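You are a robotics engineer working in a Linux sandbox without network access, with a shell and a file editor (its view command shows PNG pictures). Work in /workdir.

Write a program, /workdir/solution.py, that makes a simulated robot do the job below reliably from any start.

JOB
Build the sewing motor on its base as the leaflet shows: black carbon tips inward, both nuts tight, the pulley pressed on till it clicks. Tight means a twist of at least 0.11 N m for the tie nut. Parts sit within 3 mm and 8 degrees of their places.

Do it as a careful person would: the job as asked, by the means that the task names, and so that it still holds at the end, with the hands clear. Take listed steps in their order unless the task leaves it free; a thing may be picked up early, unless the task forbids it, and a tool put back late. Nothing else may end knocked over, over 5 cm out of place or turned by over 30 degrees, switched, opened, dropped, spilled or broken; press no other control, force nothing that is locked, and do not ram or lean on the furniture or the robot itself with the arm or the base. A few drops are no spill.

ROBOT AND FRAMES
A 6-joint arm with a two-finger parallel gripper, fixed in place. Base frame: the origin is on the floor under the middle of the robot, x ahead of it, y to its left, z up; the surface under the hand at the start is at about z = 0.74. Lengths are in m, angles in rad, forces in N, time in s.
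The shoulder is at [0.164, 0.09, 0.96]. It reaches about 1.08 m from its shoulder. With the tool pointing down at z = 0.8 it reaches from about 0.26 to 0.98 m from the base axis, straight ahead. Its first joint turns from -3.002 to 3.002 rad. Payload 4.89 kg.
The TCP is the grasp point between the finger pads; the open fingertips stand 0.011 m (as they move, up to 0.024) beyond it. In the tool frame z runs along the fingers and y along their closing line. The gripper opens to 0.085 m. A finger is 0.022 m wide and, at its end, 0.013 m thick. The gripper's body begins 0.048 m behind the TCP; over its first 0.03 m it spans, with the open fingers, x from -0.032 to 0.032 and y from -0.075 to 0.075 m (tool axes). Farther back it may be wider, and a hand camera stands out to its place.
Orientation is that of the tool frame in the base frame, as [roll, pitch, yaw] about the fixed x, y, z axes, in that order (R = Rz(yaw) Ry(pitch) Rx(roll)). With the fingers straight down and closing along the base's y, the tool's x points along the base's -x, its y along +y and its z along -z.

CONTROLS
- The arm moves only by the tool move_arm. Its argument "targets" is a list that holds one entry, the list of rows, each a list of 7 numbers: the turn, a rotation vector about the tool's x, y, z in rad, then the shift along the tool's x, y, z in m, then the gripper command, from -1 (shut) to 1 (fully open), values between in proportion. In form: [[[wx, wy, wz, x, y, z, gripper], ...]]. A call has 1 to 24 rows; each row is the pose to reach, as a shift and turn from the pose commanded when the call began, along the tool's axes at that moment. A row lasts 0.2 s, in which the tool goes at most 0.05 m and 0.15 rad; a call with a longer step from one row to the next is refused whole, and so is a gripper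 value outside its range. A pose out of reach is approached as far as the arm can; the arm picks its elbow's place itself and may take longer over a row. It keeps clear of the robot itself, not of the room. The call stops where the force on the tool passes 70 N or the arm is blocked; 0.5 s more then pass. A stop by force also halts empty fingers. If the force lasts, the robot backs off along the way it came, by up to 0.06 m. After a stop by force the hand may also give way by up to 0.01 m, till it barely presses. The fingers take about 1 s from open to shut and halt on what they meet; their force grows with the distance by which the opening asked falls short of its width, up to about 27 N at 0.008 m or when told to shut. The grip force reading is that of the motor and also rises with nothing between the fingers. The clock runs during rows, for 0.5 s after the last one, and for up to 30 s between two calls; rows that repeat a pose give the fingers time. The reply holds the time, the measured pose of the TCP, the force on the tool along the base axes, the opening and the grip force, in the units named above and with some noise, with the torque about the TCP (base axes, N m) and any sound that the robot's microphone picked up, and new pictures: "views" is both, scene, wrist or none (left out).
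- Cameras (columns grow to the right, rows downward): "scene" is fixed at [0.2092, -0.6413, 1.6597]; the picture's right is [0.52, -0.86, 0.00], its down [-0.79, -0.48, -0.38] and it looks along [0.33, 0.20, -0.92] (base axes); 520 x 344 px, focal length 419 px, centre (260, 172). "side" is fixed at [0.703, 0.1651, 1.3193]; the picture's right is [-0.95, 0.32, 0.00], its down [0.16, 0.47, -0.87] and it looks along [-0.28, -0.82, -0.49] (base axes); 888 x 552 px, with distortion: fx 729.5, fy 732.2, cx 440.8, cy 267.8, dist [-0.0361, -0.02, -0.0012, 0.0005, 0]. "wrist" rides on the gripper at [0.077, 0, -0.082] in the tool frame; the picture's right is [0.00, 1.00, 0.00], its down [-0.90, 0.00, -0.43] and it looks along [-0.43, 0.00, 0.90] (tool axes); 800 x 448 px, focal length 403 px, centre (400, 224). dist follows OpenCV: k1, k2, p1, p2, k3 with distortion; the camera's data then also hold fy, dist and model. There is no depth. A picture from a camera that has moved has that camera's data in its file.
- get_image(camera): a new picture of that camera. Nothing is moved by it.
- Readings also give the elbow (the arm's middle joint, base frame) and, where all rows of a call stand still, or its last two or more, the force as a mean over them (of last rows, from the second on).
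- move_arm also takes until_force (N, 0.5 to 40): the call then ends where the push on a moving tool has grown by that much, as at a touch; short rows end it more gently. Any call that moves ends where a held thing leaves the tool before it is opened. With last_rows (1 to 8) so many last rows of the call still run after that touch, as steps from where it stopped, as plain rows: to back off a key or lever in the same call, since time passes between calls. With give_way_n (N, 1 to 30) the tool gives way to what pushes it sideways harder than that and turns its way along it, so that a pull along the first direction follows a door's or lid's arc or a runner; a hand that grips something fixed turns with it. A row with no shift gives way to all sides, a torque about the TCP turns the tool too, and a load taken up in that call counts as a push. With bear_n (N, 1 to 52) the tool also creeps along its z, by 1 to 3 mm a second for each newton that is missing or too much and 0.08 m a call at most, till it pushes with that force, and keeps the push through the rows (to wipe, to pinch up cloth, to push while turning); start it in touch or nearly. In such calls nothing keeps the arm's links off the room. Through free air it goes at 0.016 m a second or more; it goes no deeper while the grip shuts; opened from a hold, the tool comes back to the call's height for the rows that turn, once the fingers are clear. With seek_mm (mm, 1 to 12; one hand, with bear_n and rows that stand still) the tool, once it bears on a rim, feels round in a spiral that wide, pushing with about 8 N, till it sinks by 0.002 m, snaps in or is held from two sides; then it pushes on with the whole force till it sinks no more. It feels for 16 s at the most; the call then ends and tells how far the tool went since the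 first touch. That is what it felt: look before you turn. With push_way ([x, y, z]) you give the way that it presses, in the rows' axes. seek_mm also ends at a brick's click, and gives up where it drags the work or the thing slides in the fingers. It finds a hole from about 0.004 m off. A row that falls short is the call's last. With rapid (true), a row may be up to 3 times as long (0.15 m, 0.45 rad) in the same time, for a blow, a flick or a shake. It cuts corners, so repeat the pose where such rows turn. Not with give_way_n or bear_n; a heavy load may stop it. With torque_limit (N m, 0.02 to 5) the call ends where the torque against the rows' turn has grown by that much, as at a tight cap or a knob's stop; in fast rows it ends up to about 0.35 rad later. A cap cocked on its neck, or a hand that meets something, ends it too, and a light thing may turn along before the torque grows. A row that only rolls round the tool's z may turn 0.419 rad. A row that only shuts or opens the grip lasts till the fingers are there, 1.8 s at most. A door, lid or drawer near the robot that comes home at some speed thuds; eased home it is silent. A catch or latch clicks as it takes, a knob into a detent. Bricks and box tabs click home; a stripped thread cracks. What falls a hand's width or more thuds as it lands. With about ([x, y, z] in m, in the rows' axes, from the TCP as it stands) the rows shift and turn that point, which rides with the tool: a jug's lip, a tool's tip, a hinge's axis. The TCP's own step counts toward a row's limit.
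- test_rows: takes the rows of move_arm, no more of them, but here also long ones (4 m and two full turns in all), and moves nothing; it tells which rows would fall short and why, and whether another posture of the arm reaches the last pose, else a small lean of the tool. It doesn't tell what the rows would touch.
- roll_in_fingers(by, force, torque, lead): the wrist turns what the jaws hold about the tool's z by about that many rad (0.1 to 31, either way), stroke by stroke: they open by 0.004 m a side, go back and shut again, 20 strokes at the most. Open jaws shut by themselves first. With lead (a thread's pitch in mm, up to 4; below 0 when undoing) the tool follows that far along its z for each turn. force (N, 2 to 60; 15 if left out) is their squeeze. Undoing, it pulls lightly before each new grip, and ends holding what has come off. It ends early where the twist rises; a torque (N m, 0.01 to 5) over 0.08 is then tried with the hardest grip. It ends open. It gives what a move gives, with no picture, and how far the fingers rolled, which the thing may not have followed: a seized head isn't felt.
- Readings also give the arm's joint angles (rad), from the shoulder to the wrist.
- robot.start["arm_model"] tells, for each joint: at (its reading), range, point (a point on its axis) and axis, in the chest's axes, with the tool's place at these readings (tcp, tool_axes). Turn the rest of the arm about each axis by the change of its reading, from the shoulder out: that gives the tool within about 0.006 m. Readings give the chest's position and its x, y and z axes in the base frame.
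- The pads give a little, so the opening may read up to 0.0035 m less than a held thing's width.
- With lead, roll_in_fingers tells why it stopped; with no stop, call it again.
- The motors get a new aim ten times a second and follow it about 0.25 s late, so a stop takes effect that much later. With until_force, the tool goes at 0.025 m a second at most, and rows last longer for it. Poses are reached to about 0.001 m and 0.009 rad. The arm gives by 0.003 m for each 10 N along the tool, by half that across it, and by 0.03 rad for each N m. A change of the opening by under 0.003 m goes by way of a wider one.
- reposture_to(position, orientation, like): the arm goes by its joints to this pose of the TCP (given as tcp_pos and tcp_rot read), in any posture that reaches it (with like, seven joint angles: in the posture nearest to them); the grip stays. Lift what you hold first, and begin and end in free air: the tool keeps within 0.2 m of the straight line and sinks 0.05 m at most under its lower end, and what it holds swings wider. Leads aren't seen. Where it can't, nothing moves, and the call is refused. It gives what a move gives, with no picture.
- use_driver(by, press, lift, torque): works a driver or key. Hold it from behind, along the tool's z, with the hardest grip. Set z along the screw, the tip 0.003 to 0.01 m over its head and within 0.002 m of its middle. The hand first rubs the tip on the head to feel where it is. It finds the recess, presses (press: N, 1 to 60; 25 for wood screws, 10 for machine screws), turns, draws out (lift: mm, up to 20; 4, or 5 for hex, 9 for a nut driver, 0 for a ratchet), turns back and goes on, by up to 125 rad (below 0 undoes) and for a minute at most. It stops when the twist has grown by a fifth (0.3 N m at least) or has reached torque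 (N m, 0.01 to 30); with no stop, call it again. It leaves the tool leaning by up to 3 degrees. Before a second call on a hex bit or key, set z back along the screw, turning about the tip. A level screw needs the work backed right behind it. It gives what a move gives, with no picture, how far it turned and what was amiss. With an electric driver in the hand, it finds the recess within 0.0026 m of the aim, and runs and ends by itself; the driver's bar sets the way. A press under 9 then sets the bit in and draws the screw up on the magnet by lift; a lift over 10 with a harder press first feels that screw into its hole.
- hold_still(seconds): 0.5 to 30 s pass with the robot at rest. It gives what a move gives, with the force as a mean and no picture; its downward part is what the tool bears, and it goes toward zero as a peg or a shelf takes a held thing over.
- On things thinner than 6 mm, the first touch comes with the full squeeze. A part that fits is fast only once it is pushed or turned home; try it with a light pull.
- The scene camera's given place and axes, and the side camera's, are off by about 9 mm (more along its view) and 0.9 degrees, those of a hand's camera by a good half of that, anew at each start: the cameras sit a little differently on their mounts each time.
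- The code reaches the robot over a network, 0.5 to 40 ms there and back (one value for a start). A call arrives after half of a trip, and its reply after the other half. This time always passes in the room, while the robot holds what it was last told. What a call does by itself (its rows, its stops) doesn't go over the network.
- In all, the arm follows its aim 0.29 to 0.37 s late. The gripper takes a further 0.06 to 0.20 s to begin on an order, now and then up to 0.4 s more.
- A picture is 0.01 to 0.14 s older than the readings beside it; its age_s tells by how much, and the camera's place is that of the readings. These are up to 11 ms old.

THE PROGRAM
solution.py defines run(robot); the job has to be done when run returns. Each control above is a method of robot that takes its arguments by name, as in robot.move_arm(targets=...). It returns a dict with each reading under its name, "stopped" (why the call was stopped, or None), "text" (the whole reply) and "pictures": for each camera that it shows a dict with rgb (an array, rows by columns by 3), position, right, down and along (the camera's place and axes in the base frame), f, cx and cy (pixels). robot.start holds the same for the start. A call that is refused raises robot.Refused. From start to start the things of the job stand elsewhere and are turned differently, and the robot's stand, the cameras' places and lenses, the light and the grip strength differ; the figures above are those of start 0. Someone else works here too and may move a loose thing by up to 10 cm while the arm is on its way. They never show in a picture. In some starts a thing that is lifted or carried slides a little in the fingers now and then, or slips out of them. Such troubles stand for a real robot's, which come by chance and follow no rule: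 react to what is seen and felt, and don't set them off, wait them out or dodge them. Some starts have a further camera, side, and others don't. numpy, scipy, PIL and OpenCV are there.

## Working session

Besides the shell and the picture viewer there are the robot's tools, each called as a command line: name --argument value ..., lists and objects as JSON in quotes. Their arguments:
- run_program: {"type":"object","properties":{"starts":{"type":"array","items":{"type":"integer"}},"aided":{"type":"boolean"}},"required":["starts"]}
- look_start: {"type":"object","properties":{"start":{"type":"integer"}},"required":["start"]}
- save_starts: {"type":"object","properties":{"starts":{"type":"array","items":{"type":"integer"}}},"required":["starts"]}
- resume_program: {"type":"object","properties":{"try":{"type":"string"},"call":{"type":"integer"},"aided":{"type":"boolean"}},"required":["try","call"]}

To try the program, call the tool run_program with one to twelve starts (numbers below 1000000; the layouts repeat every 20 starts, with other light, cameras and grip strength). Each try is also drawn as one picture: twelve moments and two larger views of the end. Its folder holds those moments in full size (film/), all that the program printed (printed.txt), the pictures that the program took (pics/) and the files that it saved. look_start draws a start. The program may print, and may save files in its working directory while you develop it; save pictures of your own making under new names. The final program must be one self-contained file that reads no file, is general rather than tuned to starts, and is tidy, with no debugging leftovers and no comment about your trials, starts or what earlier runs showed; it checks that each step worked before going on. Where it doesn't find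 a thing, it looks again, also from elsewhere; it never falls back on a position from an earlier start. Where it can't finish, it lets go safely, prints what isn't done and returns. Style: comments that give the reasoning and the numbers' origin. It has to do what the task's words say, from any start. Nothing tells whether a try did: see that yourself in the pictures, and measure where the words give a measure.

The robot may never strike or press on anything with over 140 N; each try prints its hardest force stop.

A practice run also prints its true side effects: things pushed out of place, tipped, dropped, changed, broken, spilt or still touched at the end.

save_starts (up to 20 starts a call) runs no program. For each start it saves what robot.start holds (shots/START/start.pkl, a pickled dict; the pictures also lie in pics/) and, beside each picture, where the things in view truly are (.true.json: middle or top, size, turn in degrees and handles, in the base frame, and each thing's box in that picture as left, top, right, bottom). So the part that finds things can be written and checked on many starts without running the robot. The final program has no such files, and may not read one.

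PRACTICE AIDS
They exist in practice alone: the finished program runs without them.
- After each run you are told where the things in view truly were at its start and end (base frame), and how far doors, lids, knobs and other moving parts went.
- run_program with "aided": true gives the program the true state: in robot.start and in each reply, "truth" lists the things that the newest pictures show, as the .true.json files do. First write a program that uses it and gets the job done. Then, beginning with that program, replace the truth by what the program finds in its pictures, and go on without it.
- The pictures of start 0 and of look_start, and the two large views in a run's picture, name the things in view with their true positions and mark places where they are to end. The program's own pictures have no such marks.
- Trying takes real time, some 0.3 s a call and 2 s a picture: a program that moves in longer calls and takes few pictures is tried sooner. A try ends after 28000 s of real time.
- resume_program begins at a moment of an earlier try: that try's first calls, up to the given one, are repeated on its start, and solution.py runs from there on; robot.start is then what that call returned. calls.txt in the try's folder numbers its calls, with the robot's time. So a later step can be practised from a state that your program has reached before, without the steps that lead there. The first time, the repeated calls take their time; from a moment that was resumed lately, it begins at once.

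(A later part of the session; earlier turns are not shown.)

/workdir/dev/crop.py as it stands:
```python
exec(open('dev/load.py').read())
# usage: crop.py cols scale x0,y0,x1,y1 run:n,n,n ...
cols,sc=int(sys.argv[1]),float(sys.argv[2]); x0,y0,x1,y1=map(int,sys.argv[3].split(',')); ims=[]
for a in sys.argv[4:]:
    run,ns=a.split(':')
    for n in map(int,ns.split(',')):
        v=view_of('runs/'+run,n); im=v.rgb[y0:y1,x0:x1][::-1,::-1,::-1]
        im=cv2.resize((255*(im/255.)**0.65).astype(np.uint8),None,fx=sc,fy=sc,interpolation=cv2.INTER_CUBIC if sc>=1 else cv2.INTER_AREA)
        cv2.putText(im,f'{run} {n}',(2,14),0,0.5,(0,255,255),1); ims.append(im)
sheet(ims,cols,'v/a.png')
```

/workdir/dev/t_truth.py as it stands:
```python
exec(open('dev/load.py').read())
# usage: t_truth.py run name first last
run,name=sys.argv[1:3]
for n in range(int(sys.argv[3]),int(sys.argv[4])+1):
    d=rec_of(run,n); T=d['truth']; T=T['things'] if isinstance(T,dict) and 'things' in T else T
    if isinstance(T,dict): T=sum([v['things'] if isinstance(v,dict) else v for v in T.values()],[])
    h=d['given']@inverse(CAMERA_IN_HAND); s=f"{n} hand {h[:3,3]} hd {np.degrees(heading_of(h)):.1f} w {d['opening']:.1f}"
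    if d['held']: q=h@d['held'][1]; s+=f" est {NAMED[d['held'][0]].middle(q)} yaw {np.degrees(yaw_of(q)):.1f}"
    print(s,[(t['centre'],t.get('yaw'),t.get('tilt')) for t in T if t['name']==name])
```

run_program --starts '[5,6,7,8,9,10,11,12,13,14,15,16]' --aided true

```text
start 5: the program ran to its end; ended at 488 s after 237 calls; force stops 0; side effects: none; picture: runs/013_start5/film.png
truly, at the start (base frame, m): motor base middle [0.593, -0.369, 0.798], turned -152.0 degrees; carbon brush middle [0.442, -0.456, 0.758], turned -136.0 degrees; carbon brush middle [0.408, -0.489, 0.758], turned -136.0 degrees; field ring middle [0.54, -0.579, 0.761], turned 44.0 degrees; armature middle [0.476, -0.642, 0.799], turned 44.0 degrees; motor fan middle [0.482, -0.519, 0.752], turned 44.0 degrees; motor shell middle [0.414, -0.701, 0.78], turned -136.0 degrees; end cover middle [0.416, -0.588, 0.756], turned 44.0 degrees; tie nut middle [0.352, -0.543, 0.754], turned 44.0 degrees; tie nut middle [0.309, -0.584, 0.754], turned 44.0 degrees; belt pulley middle [0.349, -0.647, 0.754], turned 44.0 degrees
truly, at the end (base frame, m): motor base middle [0.592, -0.368, 0.798], turned -153.0 degrees; carbon brush middle [0.585, -0.355, 0.773], turned 27.0 degrees; carbon brush middle [0.598, -0.382, 0.773], turned -153.0 degrees; field ring middle [0.592, -0.368, 0.804], turned 26.0 degrees; armature middle [0.592, -0.368, 0.814], turned 44.0 degrees; motor fan middle [0.592, -0.368, 0.829], turned 16.0 degrees; motor shell middle [0.592, -0.368, 0.804], turned -142.0 degrees; end cover middle [0.592, -0.367, 0.844], turned 26.0 degrees; tie nut middle [0.626, -0.351, 0.857], turned 42.0 degrees; tie nut middle [0.303, -0.558, 0.754], turned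 16.0 degrees; belt pulley middle [0.349, -0.647, 0.754], turned 44.0 degrees; motor parts tray middle [0.429, -0.587, 0.754], turned -136.0 degrees; green long-sleeved top middle [0.424, -0.923, 0.769]
built 8

start 6: the program ran to its end; ended at 453 s after 239 calls; force stops 0; side effects: none; picture: runs/013_start6/film.png
truly, at the start (base frame, m): motor base middle [0.605, -0.384, 0.798], turned -154.0 degrees; carbon brush middle [0.449, -0.464, 0.758], turned -135.0 degrees; carbon brush middle [0.415, -0.497, 0.758], turned -135.0 degrees; field ring middle [0.548, -0.586, 0.761], turned 45.0 degrees; armature middle [0.484, -0.649, 0.799], turned 45.0 degrees; motor fan middle [0.489, -0.526, 0.752], turned 45.0 degrees; motor shell middle [0.424, -0.709, 0.78], turned -135.0 degrees; end cover middle [0.424, -0.596, 0.756], turned 45.0 degrees; tie nut middle [0.36, -0.551, 0.754], turned 45.0 degrees; tie nut middle [0.317, -0.593, 0.754], turned 45.0 degrees; belt pulley middle [0.357, -0.656, 0.754], turned 45.0 degrees; motor parts tray middle [0.437, -0.594, 0.754], turned -135.0 degrees
truly, at the end (base frame, m): motor base middle [0.605, -0.384, 0.798], turned -155.0 degrees; carbon brush middle [0.598, -0.37, 0.773], turned 25.0 degrees; carbon brush middle [0.61, -0.397, 0.773], turned -154.0 degrees; field ring middle [0.604, -0.384, 0.804], turned 26.0 degrees; armature middle [0.604, -0.384, 0.815], turned 44.0 degrees; motor fan middle [0.605, -0.384, 0.829], turned 13.0 degrees; motor shell middle [0.605, -0.384, 0.804], turned -132.0 degrees; end cover middle [0.605, -0.384, 0.844], turned 25.0 degrees; tie nut middle [0.639, -0.368, 0.857], turned 44.0 degrees; tie nut middle [0.57, -0.4, 0.857], turned 43.0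 degrees; belt pulley middle [0.605, -0.384, 0.864], turned 45.0 degrees; motor parts tray middle [0.437, -0.594, 0.754], turned -135.0 degrees; leaflet middle [0.703, -0.7, 0.873], turned -134.0 degrees; yellow t-shirt middle [0.994, -0.359, 0.777]
built 10

start 7: the program ran to its end; ended at 428 s after 225 calls; force stops 0; side effects: none; picture: runs/013_start7/film.png
truly, at the start (base frame, m): motor base middle [0.598, -0.381, 0.798], turned -130.0 degrees; carbon brush middle [0.445, -0.46, 0.758], turned -135.0 degrees; carbon brush middle [0.412, -0.494, 0.758], turned -135.0 degrees; field ring middle [0.546, -0.581, 0.761], turned 45.0 degrees; armature middle [0.482, -0.645, 0.799], turned 45.0 degrees; motor fan middle [0.486, -0.522, 0.752], turned 45.0 degrees; motor shell middle [0.422, -0.705, 0.78], turned -135.0 degrees; end cover middle [0.422, -0.592, 0.756], turned 45.0 degrees; tie nut middle [0.357, -0.548, 0.754], turned 45.0 degrees; tie nut middle [0.315, -0.59, 0.754], turned 45.0 degrees; belt pulley middle [0.356, -0.653, 0.754], turned 45.0 degrees; motor parts tray middle [0.435, -0.59, 0.754], turned -135.0 degrees
truly, at the end (base frame, m): motor base middle [0.598, -0.381, 0.798], turned -130.0 degrees; carbon brush middle [0.586, -0.371, 0.773], turned 49.0 degrees; carbon brush middle [0.609, -0.391, 0.773], turned -131.0 degrees; field ring middle [0.597, -0.381, 0.804], turned 52.0 degrees; armature middle [0.597, -0.381, 0.814], turned 44.0 degrees; motor fan middle [0.597, -0.38, 0.829], turned 44.0 degrees; motor shell middle [0.597, -0.381, 0.804], turned -136.0 degrees; end cover middle [0.598, -0.38, 0.844], turned 50.0 degrees; tie nut middle [0.573, -0.41, 0.857], turned 38.0 degrees;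 tie nut middle [0.622, -0.352, 0.857], turned 44.0 degrees; belt pulley middle [0.597, -0.381, 0.864], turned 44.0 degrees; motor parts tray middle [0.435, -0.59, 0.754], turned -135.0 degrees; leaflet middle [0.738, -0.705, 0.873], turned -131.0 degrees; yellow t-shirt middle [0.994, -0.359, 0.777]
built 10

start 8: the program ran to its end; ended at 429 s after 226 calls; force stops 0; side effects: none; picture: runs/013_start8/film.png
truly, at the start (base frame, m): motor base middle [0.578, -0.381, 0.798], turned -170.0 degrees; carbon brush middle [0.445, -0.46, 0.758], turned -135.0 degrees; carbon brush middle [0.412, -0.494, 0.758], turned -135.0 degrees; field ring middle [0.546, -0.581, 0.761], turned 45.0 degrees; armature middle [0.482, -0.645, 0.799], turned 45.0 degrees; motor fan middle [0.486, -0.522, 0.752], turned 45.0 degrees; motor shell middle [0.422, -0.705, 0.78], turned -135.0 degrees; end cover middle [0.422, -0.592, 0.756], turned 45.0 degrees; tie nut middle [0.357, -0.548, 0.754], turned 45.0 degrees; tie nut middle [0.315, -0.59, 0.754], turned 45.0 degrees; belt pulley middle [0.356, -0.653, 0.754], turned 45.0 degrees; motor parts tray middle [0.435, -0.59, 0.754], turned -135.0 degrees
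truly, at the end (base frame, m): motor base middle [0.578, -0.381, 0.798], turned -170.0 degrees; carbon brush middle [0.575, -0.367, 0.773], turned 10.0 degrees; carbon brush middle [0.581, -0.396, 0.773], turned -170.0 degrees; field ring middle [0.578, -0.381, 0.804], turned 10.0 degrees; armature middle [0.578, -0.381, 0.814], turned 45.0 degrees; motor fan middle [0.578, -0.382, 0.829], turned 45.0 degrees; motor shell middle [0.578, -0.381, 0.804], turned -134.0 degrees; end cover middle [0.578, -0.382, 0.844], turned 10.0 degrees; tie nut middle [0.54, -0.388, 0.857], turned 45.0 degrees; tie nut middle [0.615, -0.374, 0.857], turned 45.0 degrees; belt pulley middle [0.578, -0.381, 0.864], turned 45.0 degrees; motor parts tray middle [0.435, -0.59, 0.754], turned -135.0 degrees; leaflet middle [0.772, -0.67, 0.873], turned -140.0 degrees
built 10

start 9: the program ran to its end; ended at 423 s after 227 calls; force stops 0; side effects: none; picture: runs/013_start9/film.png
truly, at the start (base frame, m): motor base middle [0.617, -0.416, 0.798], turned -151.0 degrees; carbon brush middle [0.445, -0.46, 0.758], turned -135.0 degrees; carbon brush middle [0.411, -0.494, 0.758], turned -135.0 degrees; field ring middle [0.546, -0.581, 0.761], turned 45.0 degrees; armature middle [0.482, -0.645, 0.799], turned 45.0 degrees; motor fan middle [0.486, -0.522, 0.752], turned 45.0 degrees; motor shell middle [0.422, -0.705, 0.78], turned -135.0 degrees; end cover middle [0.422, -0.592, 0.756], turned 45.0 degrees; tie nut middle [0.357, -0.548, 0.754], turned 45.0 degrees; tie nut middle [0.315, -0.591, 0.754], turned 45.0 degrees; belt pulley middle [0.356, -0.653, 0.754], turned 45.0 degrees
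truly, at the end (base frame, m): motor base middle [0.616, -0.417, 0.798], turned -151.0 degrees; carbon brush middle [0.608, -0.404, 0.773], turned 28.0 degrees; carbon brush middle [0.623, -0.43, 0.773], turned -151.0 degrees; field ring middle [0.616, -0.416, 0.804], turned 29.0 degrees; armature middle [0.616, -0.417, 0.814], turned 45.0 degrees; motor fan middle [0.615, -0.417, 0.829], turned 51.0 degrees; motor shell middle [0.616, -0.417, 0.804], turned -135.0 degrees; end cover middle [0.615, -0.417, 0.844], turned 29.0 degrees; tie nut middle [0.649, -0.399, 0.857], turned 45.0 degrees; tie nut middle [0.582, -0.435, 0.857], turned 44.0 degrees; belt pulley middle [0.616, -0.417, 0.864], turned 45.0 degrees; motor parts tray middle [0.435, -0.591, 0.754], turned -135.0 degrees; leaflet middle [0.694, -0.711, 0.873], turned -134.0 degrees; yellow t-shirt middle [0.994, -0.359, 0.777]
built 10

start 10: the program ran to its end; ended at 288 s after 124 calls; force stops 0; side effects: none; picture: runs/013_start10/film.png
truly, at the start (base frame, m): motor base middle [0.621, -0.44, 0.798], turned -148.0 degrees; carbon brush middle [0.445, -0.46, 0.758], turned -135.0 degrees; carbon brush middle [0.411, -0.494, 0.758], turned -135.0 degrees; field ring middle [0.546, -0.581, 0.761], turned 45.0 degrees; armature middle [0.482, -0.645, 0.799], turned 45.0 degrees; motor fan middle [0.486, -0.522, 0.752], turned 45.0 degrees; motor shell middle [0.422, -0.705, 0.78], turned -135.0 degrees; end cover middle [0.422, -0.592, 0.756], turned 45.0 degrees; tie nut middle [0.357, -0.548, 0.754], turned 45.0 degrees; tie nut middle [0.315, -0.591, 0.754], turned 45.0 degrees; belt pulley middle [0.356, -0.653, 0.754], turned 45.0 degrees
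truly, at the end (base frame, m): motor base middle [0.621, -0.44, 0.798], turned -148.0 degrees; carbon brush middle [0.613, -0.427, 0.773], turned 32.0 degrees; carbon brush middle [0.629, -0.453, 0.773], turned -147.0 degrees; field ring middle [0.621, -0.44, 0.804], turned 26.0 degrees; armature middle [0.621, -0.44, 0.814], turned 48.0 degrees; motor fan middle [0.486, -0.522, 0.752], turned 45.0 degrees; motor shell middle [0.422, -0.705, 0.78], turned -135.0 degrees; end cover middle [0.422, -0.592, 0.756], turned 45.0 degrees; tie nut middle [0.357, -0.548, 0.754], turned 45.0 degrees; tie nut middle [0.314, -0.59, 0.754], turned 45.0 degrees; belt pulley middle [0.355, -0.653, 0.754], turned 45.0 degrees; motor parts tray middle [0.435, -0.59, 0.754], turned -135.0 degrees; leaflet middle [0.778, -0.66, 0.873], turned -135.0 degrees; yellow t-shirt middle [0.994, -0.359, 0.777]
built 3

start 11: the program ran to its end; ended at 184 s after 81 calls; force stops 0; side effects: none; picture: runs/013_start11/film.png
truly, at the start (base frame, m): motor base middle [0.611, -0.425, 0.798], turned -165.0 degrees; carbon brush middle [0.445, -0.46, 0.758], turned -135.0 degrees; carbon brush middle [0.411, -0.494, 0.758], turned -135.0 degrees; field ring middle [0.546, -0.581, 0.761], turned 45.0 degrees; armature middle [0.482, -0.645, 0.799], turned 45.0 degrees; motor fan middle [0.486, -0.522, 0.752], turned 45.0 degrees; motor shell middle [0.422, -0.705, 0.78], turned -135.0 degrees; end cover middle [0.422, -0.592, 0.756], turned 45.0 degrees; tie nut middle [0.357, -0.548, 0.754], turned 45.0 degrees; tie nut middle [0.315, -0.591, 0.754], turned 45.0 degrees; belt pulley middle [0.356, -0.653, 0.754], turned 45.0 degrees; motor parts tray middle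 [0.435, -0.591, 0.754], turned -135.0 degrees
truly, at the end (base frame, m): motor base middle [0.611, -0.425, 0.798], turned -165.0 degrees; carbon brush middle [0.615, -0.438, 0.773], turned -165.0 degrees; carbon brush middle [0.607, -0.41, 0.773], turned 15.0 degrees; field ring middle [0.546, -0.581, 0.761], turned 45.0 degrees; armature middle [0.482, -0.645, 0.799], turned 45.0 degrees; motor fan middle [0.486, -0.522, 0.752], turned 45.0 degrees; motor shell middle [0.422, -0.705, 0.78], turned -135.0 degrees; end cover middle [0.422, -0.592, 0.756], turned 45.0 degrees; tie nut middle [0.357, -0.548, 0.754], turned 45.0 degrees; tie nut middle [0.315, -0.591, 0.754], turned 45.0 degrees; belt pulley middle [0.356, -0.653, 0.754], turned 45.0 degrees; motor parts tray middle [0.435, -0.591, 0.754], turned -135.0 degrees; leaflet middle [0.785, -0.642, 0.873], turned -140.0 degrees
built 1

start 12: the program ran to its end; ended at 240 s after 104 calls; force stops 0; side effects: none; picture: runs/013_start12/film.png
truly, at the start (base frame, m): motor base middle [0.583, -0.396, 0.798], turned -155.0 degrees; carbon brush middle [0.445, -0.46, 0.758], turned -135.0 degrees; carbon brush middle [0.412, -0.494, 0.758], turned -135.0 degrees; field ring middle [0.546, -0.581, 0.761], turned 45.0 degrees; armature middle [0.482, -0.645, 0.799], turned 45.0 degrees; motor fan middle [0.486, -0.522, 0.752], turned 45.0 degrees; motor shell middle [0.422, -0.705, 0.78], turned -135.0 degrees; end cover middle [0.422, -0.592, 0.756], turned 45.0 degrees; tie nut middle [0.357, -0.548, 0.754], turned 45.0 degrees; tie nut middle [0.315, -0.59, 0.754], turned 45.0 degrees; belt pulley middle [0.356, -0.653, 0.754], turned 45.0 degrees
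truly, at the end (base frame, m): motor base middle [0.583, -0.396, 0.798], turned -155.0 degrees; carbon brush middle [0.576, -0.383, 0.774], turned 25.0 degrees; carbon brush middle [0.589, -0.41, 0.773], turned -154.0 degrees; field ring middle [0.58, -0.396, 0.804], turned 24.0 degrees; armature middle [0.482, -0.645, 0.799], turned 45.0 degrees; motor fan middle [0.486, -0.522, 0.752], turned 45.0 degrees; motor shell middle [0.422, -0.705, 0.78], turned -135.0 degrees; end cover middle [0.422, -0.592, 0.756], turned 45.0 degrees; tie nut middle [0.357, -0.548, 0.754], turned 45.0 degrees; tie nut middle [0.315, -0.59, 0.754], turned 45.0 degrees; belt pulley middle [0.356, -0.653, 0.754], turned 45.0 degrees; motor parts tray middle [0.435, -0.59, 0.754], turned -135.0 degrees; leaflet middle [0.698, -0.688, 0.873], turned -138.0 degrees
built 2

start 13: the program ran to its end; ended at 463 s after 237 calls; force stops 0; side effects: none; picture: runs/013_start13/film.png
truly, at the start (base frame, m): motor base middle [0.624, -0.428, 0.798], turned -129.0 degrees; carbon brush middle [0.445, -0.46, 0.758], turned -135.0 degrees; carbon brush middle [0.412, -0.494, 0.758], turned -135.0 degrees; field ring middle [0.546, -0.581, 0.761], turned 45.0 degrees; armature middle [0.482, -0.645, 0.799], turned 45.0 degrees; motor fan middle [0.486, -0.522, 0.752], turned 45.0 degrees; motor shell middle [0.422, -0.705, 0.78], turned -135.0 degrees; end cover middle [0.422, -0.592, 0.756], turned 45.0 degrees; tie nut middle [0.357, -0.548, 0.754], turned 45.0 degrees; tie nut middle [0.315, -0.59, 0.754], turned 45.0 degrees; belt pulley middle [0.356, -0.653, 0.754], turned 45.0 degrees
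truly, at the end (base frame, m): motor base middle [0.624, -0.428, 0.798], turned -130.0 degrees; carbon brush middle [0.636, -0.437, 0.773], turned -130.0 degrees; carbon brush middle [0.612, -0.419, 0.773], turned 51.0 degrees; field ring middle [0.625, -0.428, 0.804], turned 54.0 degrees; armature middle [0.624, -0.428, 0.814], turned 44.0 degrees; motor fan middle [0.624, -0.428, 0.829], turned 43.0 degrees; motor shell middle [0.624, -0.428, 0.804], turned -136.0 degrees; end cover middle [0.624, -0.428, 0.844], turned 50.0 degrees; tie nut middle [0.6, -0.457, 0.857], turned 44.0 degrees; tie nut middle [0.648, -0.399, 0.857], turned 44.0 degrees; belt pulley middle [0.624, -0.428, 0.864], turned 45.0 degrees; leaflet middle [0.705, -0.699, 0.873], turned -129.0 degrees; motor parts tray middle [0.435, -0.59, 0.754], turned -135.0 degrees; yellow t-shirt middle [0.994, -0.359, 0.777]
built 10

start 14: the program ran to its end; ended at 498 s after 258 calls; force stops 0; side effects: none; picture: runs/013_start14/film.png
truly, at the start (base frame, m): motor base middle [0.586, -0.397, 0.798], turned -146.0 degrees; carbon brush middle [0.445, -0.46, 0.758], turned -135.0 degrees; carbon brush middle [0.412, -0.494, 0.758], turned -135.0 degrees; field ring middle [0.546, -0.581, 0.761], turned 45.0 degrees; armature middle [0.482, -0.645, 0.799], turned 45.0 degrees; motor fan middle [0.486, -0.522, 0.752], turned 45.0 degrees; motor shell middle [0.422, -0.705, 0.78], turned -135.0 degrees; end cover middle [0.422, -0.592, 0.756], turned 45.0 degrees; tie nut middle [0.357, -0.548, 0.754], turned 45.0 degrees; tie nut middle [0.315, -0.59, 0.754], turned 45.0 degrees; belt pulley middle [0.356, -0.653, 0.754], turned 45.0 degrees
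truly, at the end (base frame, m): motor base middle [0.585, -0.398, 0.798], turned -146.0 degrees; carbon brush middle [0.576, -0.385, 0.773], turned 34.0 degrees; carbon brush middle [0.594, -0.41, 0.773], turned -146.0 degrees; field ring middle [0.585, -0.397, 0.804], turned 34.0 degrees; armature middle [0.585, -0.398, 0.814], turned 44.0 degrees; motor fan middle [0.584, -0.398, 0.829], turned 16.0 degrees; motor shell middle [0.585, -0.398, 0.804], turned -136.0 degrees; end cover middle [0.585, -0.398, 0.844], turned 34.0 degrees; tie nut middle [0.616, -0.376, 0.857], turned 48.0 degrees; tie nut middle [0.553, -0.419, 0.857], turned 47.0 degrees; belt pulley middle [0.585, -0.398, 0.864], turned 44.0 degrees; motor parts tray middle [0.435, -0.59, 0.754], turned -135.0 degrees; leaflet middle [0.78, -0.619, 0.873], turned -141.0 degrees; yellow t-shirt middle [0.994, -0.359, 0.777]
built 10

start 15: the program ran to its end; ended at 151 s after 64 calls; force stops 0; side effects: none; picture: runs/013_start15/film.png
truly, at the start (base frame, m): motor base middle [0.602, -0.421, 0.798], turned -149.0 degrees; carbon brush middle [0.445, -0.46, 0.758], turned -135.0 degrees; carbon brush middle [0.412, -0.494, 0.758], turned -135.0 degrees; field ring middle [0.546, -0.581, 0.761], turned 45.0 degrees; armature middle [0.482, -0.645, 0.799], turned 45.0 degrees; motor fan middle [0.486, -0.522, 0.752], turned 45.0 degrees; motor shell middle [0.422, -0.705, 0.78], turned -135.0 degrees; end cover middle [0.422, -0.592, 0.756], turned 45.0 degrees; tie nut middle [0.357, -0.548, 0.754], turned 45.0 degrees; tie nut middle [0.315, -0.59, 0.754], turned 45.0 degrees; belt pulley middle [0.356, -0.653, 0.754], turned 45.0 degrees
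truly, at the end (base frame, m): motor base middle [0.602, -0.421, 0.798], turned -149.0 degrees; carbon brush middle [0.595, -0.409, 0.773], turned 30.0 degrees; carbon brush middle [0.615, -0.43, 0.778], turned -120.0 degrees; field ring middle [0.546, -0.581, 0.761], turned 45.0 degrees; armature middle [0.482, -0.645, 0.799], turned 45.0 degrees; motor fan middle [0.486, -0.522, 0.752], turned 45.0 degrees; motor shell middle [0.422, -0.705, 0.78], turned -135.0 degrees; end cover middle [0.422, -0.592, 0.756], turned 45.0 degrees; tie nut middle [0.357, -0.548, 0.754], turned 45.0 degrees; tie nut middle [0.315, -0.59, 0.754], turned 45.0 degrees; belt pulley middle [0.356, -0.653, 0.754], turned 45.0 degrees; motor parts tray middle [0.435, -0.59, 0.754], turned -135.0 degrees; leaflet middle [0.674, -0.697, 0.873], turned -135.0 degrees
built 1

start 16: the program ran to its end; ended at 557 s after 268 calls; force stops 0; side effects: none; picture: runs/013_start16/film.png
truly, at the start (base frame, m): motor base middle [0.607, -0.411, 0.798], turned -122.0 degrees; carbon brush middle [0.445, -0.46, 0.758], turned -135.0 degrees; carbon brush middle [0.412, -0.494, 0.758], turned -135.0 degrees; field ring middle [0.546, -0.581, 0.761], turned 45.0 degrees; armature middle [0.482, -0.645, 0.799], turned 45.0 degrees; motor fan middle [0.486, -0.522, 0.752], turned 45.0 degrees; motor shell middle [0.422, -0.705, 0.78], turned -135.0 degrees; end cover middle [0.422, -0.592, 0.756], turned 45.0 degrees; tie nut middle [0.357, -0.548, 0.754], turned 45.0 degrees; tie nut middle [0.315, -0.59, 0.754], turned 45.0 degrees; belt pulley middle [0.356, -0.653, 0.754], turned 45.0 degrees; motor parts tray middle [0.435, -0.59, 0.754], turned -135.0 degrees
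truly, at the end (base frame, m): motor base middle [0.607, -0.411, 0.798], turned -122.0 degrees; carbon brush middle [0.62, -0.419, 0.773], turned -122.0 degrees; carbon brush middle [0.594, -0.403, 0.773], turned 58.0 degrees; field ring middle [0.607, -0.411, 0.804], turned 63.0 degrees; armature middle [0.607, -0.411, 0.814], turned 43.0 degrees; motor fan middle [0.607, -0.411, 0.829], turned 45.0 degrees; motor shell middle [0.608, -0.411, 0.804], turned -134.0 degrees; end cover middle [0.608, -0.411, 0.844], turned 58.0 degrees; tie nut middle [0.587, -0.443, 0.857], turned 43.0 degrees; tie nut middle [0.627, -0.379, 0.857], turned 43.0 degrees; belt pulley middle [0.607, -0.411, 0.864], turned 46.0 degrees; leaflet middle [0.715, -0.669, 0.873], turned -133.0 degrees; motor parts tray middle [0.435, -0.59, 0.754], turned -135.0 degrees; yellow t-shirt middle [0.994, -0.359, 0.777]
built 10
```

```bash
cd /workdir; for s in 5 6 7 8 9 10 11 12 13 14 15 16; do echo "--- $s $(stat -c %y runs/013_start$s/view001.pk | cut -c12-19) $(stat -c %y runs/013_start$s/log.txt | cut -c12-19)"; grep -h "!!\|find\|Trace\|Error\|END\|measure" runs/013_start$s/log.txt | cut -c1-170; done
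```

```text
--- 5 11:50:52 12:05:40
   measure motor base views [30, 31] sup 0.74 moved [-0.98  1.78 -0.  ] [ 0.  -0.  -1.3]
   measure field ring views [30, 31] sup 0.67 moved [ 1.02  0.59 -0.75] [-0.46 -0.65  3.02]
   measure motor fan views [46] sup 0.04 moved [0.9  0.18 0.  ] [-0. -0. -0.]
288 !! take Mishap: the motor fan is not where it was | view 46 hand [ 483.44 -520.81  791.73] w 29.7
301 find motor fan [ 437.6  -479.06  745.22] lean 0 view 49
470 !! go Mishap: stopped in row 9: the held thing left the tool; the commanded pose is now the measured one | view 76 hand [ 407.14 -505.71  911.03] w 0.0
stopped in row 9: the held thing left the tool; the commanded pose is now the measured one
484 !! find Stuck: the tie nut is not to be found | view 79 hand [ 264.24 -590.3   911.13] w 85.2
END 487.6 8 cpu 95
--- 6 11:50:51 12:04:57
   measure carbon brush views [23, 24] sup 0.65 moved [ 0.47  0.4  -2.27] [-0.7  -2.99  0.61]
   measure field ring views [25] sup 0.49 moved [-0.36  0.1   0.  ] [-0.   -0.   -1.05]
   measure motor fan views [40] sup 0.03 moved [ 0.97 -0.13  0.  ] [-0. -0. -0.]
238 !! take Mishap: the motor fan is not where it was | view 40 hand [ 487.86 -526.16  792.14] w 30.1
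253 find motor fan [ 552.36 -578.82  745.31] lean 0 view 43
   measure tie nut views [62] sup 0.50 moved [ 0.02 -0.42 -0.  ] [ 0.   -0.    0.04]
   measure tie nut views [68] sup 0.48 moved [ 0.15 -0.54 -0.  ] [0.   0.   0.04]
END 453.0 10 cpu 94
--- 7 11:51:18 12:04:51
   measure field ring views [3, 4, 5, 6, 7, 8] sup 0.52 moved [-0.08  0.17  0.  ] [ 0.    0.   -5.55]
   measure carbon brush views [11] sup 0.78 moved [ 0.19  0.26 -0.  ] [ 0.   -0.    2.92]
   measure carbon brush views [16, 17] sup 0.51 moved [ 0.94 -1.22  0.11] [-0.34 -2.02 -1.3 ]
   measure field ring views [25] sup 0.43 moved [-0.04 -0.11  0.  ] [ 0.   -0.   -0.03]
   measure field ring views [26] sup 0.46 moved [-0.08  0.12 -0.  ] [0.  0.  0.1]
   measure belt pulley views [69] sup 0.48 moved [-0.01  0.36  0.  ] [-0.   -0.   -0.01]
   measure belt pulley views [70] sup 0.47 moved [-0.31  0.32  0.  ] [-0. -0.  0.]
END 428.4 10 cpu 94
--- 8 11:51:18 12:04:17
   measure field ring views [25] sup 0.49 moved [-0.06  0.16  0.  ] [-0.  -0.  -0.1]
   measure end cover views [55, 56] sup 0.71 moved [ 0.01 -0.08 -3.14] [ 0.13  0.26 -0.08]
END 429.0 10 cpu 91
--- 9 11:51:46 12:05:18
   measure end cover views [55, 56] sup 0.79 moved [-0.1  -0.01 -1.78] [-0.2   0.67 -0.11]
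END 423.4 10 cpu 88
--- 10 11:51:17 12:02:08
   measure motor base views [15] sup 0.48 moved [-0.17 -0.02 -0.  ] [ 0.   -0.   -0.04]
   measure carbon brush views [23, 24] sup 0.50 moved [ 0.22 -0.63  0.9 ] [-1.25 -1.27 -1.41]
   measure field ring views [26] sup 0.48 moved [-0.05 -0.27 -0.  ] [ 0.    0.   -0.89]
   measure motor base views [29] sup 0.49 moved [ 0.07  0.23 -0.  ] [ 0.   -0.    0.09]
   measure armature views [37, 38] sup 0.39 moved [3.33 0.31 0.99] [ 0.51 -2.83  0.17]
283 !! find Stuck: the armature is not to be found | view 41 hand [ 581.92 -465.56  911.68] w 84.9
END 288.0 3 cpu 82
--- 11 11:50:49 11:58:28
   measure field ring views [3, 4, 5, 6, 7, 8] sup 0.52 moved [-0.06  0.13  0.  ] [ 0.    0.   -4.64]
   measure carbon brush views [16, 17] sup 0.49 moved [ 0.11 -0.79  0.14] [-1.15 -1.12  0.53]
   measure carbon brush views [23, 24] sup 0.46 moved [-0.15  0.45 -0.54] [-0.78  0.54  8.21]
   measure carbon brush views [25] sup 0.46 moved [-0.32 -0.44 -0.  ] [ 0.04  0.02 -5.26]
   measure carbon brush views [26] sup 0.34 moved [-1.91 -0.28 -0.02] [ 0.04  0.02 -4.51]
163 !! take Mishap: the carbon brush is not where it was | view 26 hand [ 613.61 -436.05  817.75] w 28.5
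177 !! find Stuck: the carbon brush is not to be found | view 29 hand [ 578.4  -464.24  911.73] w 85.2
END 183.7 1 cpu 75
--- 12 11:51:48 12:01:01
   measure field ring views [30, 31] sup 0.47 moved [ 0.53 -0.28 -0.71] [-1.4   0.21  1.9 ]
   measure field ring views [32] sup 0.42 moved [-0.04 -0.67 -0.02] [-0.    0.02 -3.52]
   measure field ring views [33] sup 0.31 moved [-0.61 -0.32 -0.01] [ 0.   -0.   -2.94]
218 !! take Mishap: the field ring is not where it was | view 33 hand [ 581.56 -394.95  847.49] w 60.5
232 !! find Stuck: the field ring is not to be found | view 36 hand [ 546.15 -420.15  911.  ] w 85.1
END 240.2 2 cpu 77
--- 13 11:50:51 12:04:28
   measure motor fan views [40] sup 0.05 moved [-0.25 -1.02  0.  ] [ 0.  0. -0.]
258 !! take Mishap: the motor fan is not where it was | view 40 hand [ 484.83 -521.02  793.39] w 30.1
268 find motor fan [ 513.68 -566.78  745.02] lean 0 view 43
END 462.8 10 cpu 94
--- 14 11:51:49 12:06:56
   measure motor fan views [40] sup 0.04 moved [0.6  0.23 0.  ] [-0.   -0.   -0.01]
246 !! take Mishap: the motor fan is not where it was | view 40 hand [ 485.95 -521.29  793.83] w 29.5
260 find motor fan [ 395.74 -530.26  745.86] lean 0 view 43
346 !! go Mishap: stopped in row 10: the held thing left the tool; the commanded pose is now the measured one | view 58 hand [ 530.75 -458.7   915.04] w 0.0
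stopped in row 10: the held thing left the tool; the commanded pose is now the measured one
355 find end cover [ 431.15 -576.6   745.86] lean 0 view 61
   measure tie nut views [72, 73] sup 0.75 moved [ 0.49 -0.28  1.54] [0.32 0.2  0.02]
END 498.1 10 cpu 100
--- 15 11:51:20 11:58:25
134 !! insert Mishap: the way down is not free | view 21 hand [ 610.94 -434.59  811.37] w 12.5
144 !! find Stuck: the carbon brush is not to be found | view 24 hand [ 575.34 -456.97  911.56] w 85.2
END 151.0 1 cpu 69
--- 16 11:51:48 12:08:48
   measure carbon brush views [23, 24] sup 0.60 moved [ 0.94 -1.29  1.3 ] [-1.62 -1.6  -2.17]
   measure armature views [39] sup 0.59 moved [ 0.17 -0.43  0.01] [-0.14  0.01  3.72]
   measure armature views [40] sup 0.59 moved [ 0.22 -0.29  0.01] [-0.14  0.01  3.6 ]
   measure tie nut views [80, 81] sup 0.74 moved [ 0.28 -0.42  1.94] [-0.25 -0.17  0.  ]
END 556.8 10 cpu 95
```

```bash
cd /workdir && for s in 10 11 12 15 16; do echo "--- $s"; grep -v "measure\|take ==" runs/013_start$s/log.txt | cut -c1-110 | head -32; done; grep -h "inspect" runs/013_start*/log.txt | cut -d' ' -f3- | sed 's/view.*//' | sort | awk '{$1=$1};1' > /tmp/insp.txt; wc -l /tmp/insp.txt
```

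```text
--- 10
75 survey mount [-1.37 -1.26 -2.02] level 739.8 base [ 621.03 -440.73  739.82] 32
108 feel [-1.42 15.49 28.8 ] lean 0.2 yaw 0.1  
115 seek [-0.34 15.98 20.4 ] lean 0.8 yaw 0.1 stopped in row 4: it sank and bears agai
116 feel [-0.37 16.11 20.5 ] lean 0.7 yaw 0.1  
124 inspect carbon brush True 0.66 [-0.54 15.81 21.52] lean 0.5 yaw 0.7 view 17
146 feel [ -0.41 -15.92  33.42] lean 0.3 yaw -179.8  
151 seek [ -0.26 -12.75  26.42] lean 0.4 yaw -179.8 stopped in row 4: it sank and bears agai
152 feel [ -0.32 -12.84  26.42] lean 0.4 yaw -179.8  
155 seek [  0.35 -13.93  20.42] lean 0.3 yaw -179.8 stopped in row 4: it sank and bears agai
156 feel [  0.35 -13.93  20.42] lean 0.3 yaw -179.8  
164 inspect carbon brush True 0.50 [ -0.03 -13.62  21.33] lean 2.1 yaw 179.3 view 24
190 feel [ 0.24 -0.28 48.8 ] lean 0.1 yaw -0.3  
198 inspect field ring True 0.60 [ 0.43  0.13 48.72] lean 0.5 yaw -1.2 view 31
227 feel [-0.29 -0.26 23.3 ] lean 0.2 yaw -0.1  
245 seek [-1.66  0.4  22.6 ] lean 0.4 yaw -1.0 None
246 feel [-1.41  0.04 22.61] lean 0.7 yaw -0.4  
263 seek [-3.32 -0.38 21.9 ] lean 0.3 yaw -0.4 None
264 feel [-3.38 -0.23 21.9 ] lean 0.3 yaw 0.1  
273 inspect armature False 0.39 [-0.19  0.1  22.89] lean 2.9 yaw 0.2 view 38
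283 spot armature False [ 618.49 -442.59  761.72] lean 0
283 !! find Stuck: the armature is not to be found | view 41 hand [ 581.92 -465.56  911.68] w 84.9
the armature is not to be found
END 288.0 3 cpu 82
--- 11
37 spot motor fan False [ 434.47 -590.91  744.9 ] lean 0
37 spot belt pulley False [ 434.47 -590.91  744.9 ] lean 0
73 survey mount [ 0.85 -2.41 -4.6 ] level 739.4 base [ 610.63 -424.83  739.4 ] 15
103 feel [ 1.87 14.65 28.4 ] lean 0.1 yaw 0.1  
108 seek [-0.19 15.68 20.5 ] lean 0.6 yaw 0.1 stopped in row 4: it sank and bears agai
109 feel [ 0.15 15.38 20.5 ] lean 0.6 yaw 0.1  
118 inspect carbon brush True 0.49 [ 0.33 14.94 20.65] lean 2.1 yaw 0.5 view 17
142 feel [ -0.77 -14.19  28.3 ] lean 0.1 yaw 180.0  
147 seek [ -0.09 -14.42  20.1 ] lean 0.5 yaw 180.0 stopped in row 4: it sank and bears agai
148 feel [ -0.01 -14.42  20.1 ] lean 0.5 yaw 180.0  
157 inspect carbon brush True 0.46 [  0.03 -14.84  19.56] lean 0.5 yaw -171.7 view 24
163 !! take Mishap: the carbon brush is not where it was | view 26 hand [ 613.61 -436.05  817.75] w 28.5
the carbon brush is not where it was
177 spot carbon brush False [ 614.74 -439.18  758.97] lean 1
177 !! find Stuck: the carbon brush is not to be found | view 29 hand [ 578.4  -464.24  911.73] w 85.2
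the carbon brush is not to be found
END 183.7 1 cpu 75
--- 12
72 survey mount [-0.85  3.3  -1.44] level 739.6 base [ 582.83 -396.24  739.64] 25
105 feel [-0.85 15.42 28.72] lean 0.3 yaw 0.0  
112 seek [ 0.53 16.06 20.42] lean 0.7 yaw 0.0 stopped in row 4: it sank and bears agai
113 feel [ 0.53 16.06 20.42] lean 0.7 yaw 0.0  
121 inspect carbon brush True 0.59 [ 1.22 14.87 20.7 ] lean 3.4 yaw -0.3 view 17
144 feel [ -0.77 -15.17  28.39] lean 0.1 yaw -179.8  
147 seek [  0.53 -16.26  20.69] lean 0.2 yaw -179.8 stopped in row 4: it sank and bears agai
148 feel [  0.45 -16.26  20.69] lean 0.2 yaw -179.8  
157 inspect carbon brush True 0.59 [ -0.65 -16.1   20.47] lean 2.3 yaw 179.1 view 24
182 feel [-0.16  0.16 52.26] lean 0.1 yaw -0.1  
200 seek [-1.16  1.23 46.87] lean 0.4 yaw -1.0 None
201 feel [-1.37  1.74 47.07] lean 0.5 yaw -0.5  
209 inspect field ring True 0.47 [-0.71  1.51 46.36] lean 1.8 yaw 1.5 view 31
218 !! take Mishap: the field ring is not where it was | view 33 hand [ 581.56 -394.95  847.49] w 60.5
the field ring is not where it was
232 spot field ring False [ 581.7  -395.32  786.  ] lean 2
232 !! find Stuck: the field ring is not to be found | view 36 hand [ 546.15 -420.15  911.  ] w 85.1
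the field ring is not to be found
END 240.2 2 cpu 77
--- 15
72 survey mount [ 2.95 -0.86 -5.64] level 739.7 base [ 602.86 -421.2   739.66] 31
105 feel [-0.16 14.22 20.49] lean 0.2 yaw -0.2  
113 inspect carbon brush True 0.67 [-0.3  14.02 20.31] lean 0.6 yaw 0.5 view 17
134 feel [ -0.39 -15.79  33.4 ] lean 0.1 yaw 179.9  
134 !! insert Mishap: the way down is not free | view 21 hand [ 610.94 -434.59  811.37] w 12.5
the way down is not free
144 spot carbon brush False [ 612.04 -432.79  880.46] lean 0
144 !! find Stuck: the carbon brush is not to be found | view 24 hand [ 575.34 -456.97  911.56] w 85.2
the carbon brush is not to be found
END 151.0 1 cpu 69
--- 16
71 survey mount [ 1.14 -3.03 -3.6 ] level 739.4 base [ 607.99 -411.07  739.36] 58
107 feel [-0.22 15.27 20.57] lean 0.2 yaw 0.2  
116 inspect carbon brush True 0.66 [ 0.14 14.92 20.57] lean 1.8 yaw 1.6 view 17
141 feel [ -0.28 -14.92  28.3 ] lean 0.2 yaw -179.8  
150 seek [  0.66 -15.24  20.19] lean 1.2 yaw -179.9 stopped in row 4: it sank and bears agai
151 feel [  0.63 -15.38  20.19] lean 1.2 yaw -179.9  
159 inspect carbon brush True 0.60 [ -0.52 -14.03  21.53] lean 3.4 yaw 178.0 view 24
186 feel [ 0.11 -0.15 48.72] lean 0.0 yaw -0.0  
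196 inspect field ring True 0.67 [ 0.03 -0.17 48.86] lean 0.4 yaw -0.1 view 31
226 feel [-0.19 -0.11 24.21] lean 0.2 yaw -0.1  
243 seek [-0.51  0.36 23.71] lean 0.4 yaw -0.6 None
244 feel [-0.05  0.74 23.41] lean 0.5 yaw -0.3  
262 seek [-1.59  1.2  22.22] lean 0.6 yaw -0.7 None
263 feel [-1.69  1.02 22.22] lean 0.6 yaw -0.3  
271 inspect armature True 0.50 [-3.57  0.73 22.65] lean 2.2 yaw -0.4 view 38
297 feel [-0.39  0.15 48.48] lean 0.0 yaw 0.3  
316 seek [-1.18 -0.04 21.58] lean 0.5 yaw -0.1 None
318 feel [-0.91  0.31 21.58] lean 0.2 yaw -0.1  
326 inspect armature True 0.56 [-0.58  0.19 22.31] lean 0.5 yaw -0.1 view 45
348 inspect armature True 0.73 [ 0.07  0.08 20.88] lean 0.1 yaw -0.1 view 51
371 feel [ 0.08 -0.64 82.59] lean 0.1 yaw -0.0  
379 inspect motor fan True 0.65 [ 0.11 -0.27 82.96] lean 1.1 yaw 0.0 view 57
410 feel [-0.13 -0.7  29.91] lean 0.2 yaw 0.1  
419 inspect motor shell True 0.76 [ 0.13 -0.45 29.81] lean 0.0 yaw 0.1 view 63
441 feel [ 0.18 -0.37 93.7 ] lean 0.2 yaw -0.1  
450 inspect end cover True 0.82 [ 0.15 -0.63 93.61] lean 0.1 yaw -0.1 view 69
469 feel [ 37.71  -0.28 113.4 ] lean 0.0 yaw -0.0  
485 seek [ 38.47  -0.06 107.31] lean 0.8 yaw -0.5 stopped in row 4: it sank and bears agai
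486 feel [ 38.47  -0.06 107.31] lean 0.8 yaw -0.5  
494 inspect tie nut True 0.68 [ 38.09   0.15 108.39] lean 0.1 yaw -0.6 view 75
514 feel [-38.36   0.66 106.61] lean 0.0 yaw -0.0  
522 inspect tie nut True 0.74 [-37.96   0.14 108.55] lean 0.3 yaw -0.0 view 81
91 /tmp/insp.txt
```

```bash
cd /workdir && python dev/crop.py 4 1.3 250,130,550,400 013_start15:19,20,21,23 013_start11:21,22,23,24 013_start12:29,30,31,33; python dev/t_truth.py runs/013_start15 "carbon brush" 19 23;  python dev/t_truth.py runs/013_start12 "field ring" 27 33
```

```text
19 hand [ 411.41 -493.91  804.6 ] hd -134.3 w 28.3 [([0.595, -0.409, 0.773], 30.0, 0), ([0.412, -0.494, 0.758], -135.0, 0)]
20 hand [ 412.05 -493.4   783.59] hd -133.8 w 12.5 est [ 411.9  -494.1   757.77] yaw -133.8 [([0.595, -0.409, 0.773], 30.0, 0), ([0.411, -0.493, 0.759], -134.0, 0)]
21 hand [ 612.37 -432.33  918.64] hd -148.9 w 12.5 est [ 612.09 -433.02  892.83] yaw -148.9 [([0.595, -0.409, 0.773], 30.0, 0), ([0.611, -0.432, 0.894], -149.0, 0)]
22 hand [ 622.69 -390.63  910.66] hd -104.0 w 85.2 [([0.595, -0.409, 0.773], 30.0, 0), ([0.615, -0.43, 0.778], -120.0, 55)]
23 hand [ 575.87 -407.27  911.53] hd -35.2 w 85.2 [([0.595, -0.409, 0.773], 30.0, 0), ([0.615, -0.43, 0.778], -120.0, 55)]
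27 hand [ 545.91 -579.93  776.81] hd -134.7 w 44.2 est [ 546.01 -579.93  759.84] yaw 45.1 [([0.546, -0.581, 0.761], 45.0, 0)]
28 hand [ 584.12 -396.64  913.1 ] hd -154.5 w 44.2 est [ 584.19 -396.68  896.13] yaw 25.3 [([0.584, -0.397, 0.897], 25.0, 0)]
29 hand [ 581.83 -395.98  828.9 ] hd -154.5 w 44.2 est [ 581.91 -396.03  811.93] yaw 25.3 [([0.581, -0.396, 0.813], 25.0, 0)]
30 hand [ 581.52 -396.9   904.17] hd -154.1 w 85.2 [([0.58, -0.396, 0.804], 24.0, 20)]
31 hand [ 582.87 -395.03  904.53] hd -64.3 w 85.2 [([0.58, -0.396, 0.804], 24.0, 20)]
32 hand [ 581.65 -394.83  905.63] hd 27.0 w 60.5 [([0.58, -0.396, 0.804], 24.0, 20)]
33 hand [ 581.84 -394.83  847.71] hd 27.0 w 60.5 [([0.58, -0.396, 0.804], 24.0, 20)]
```

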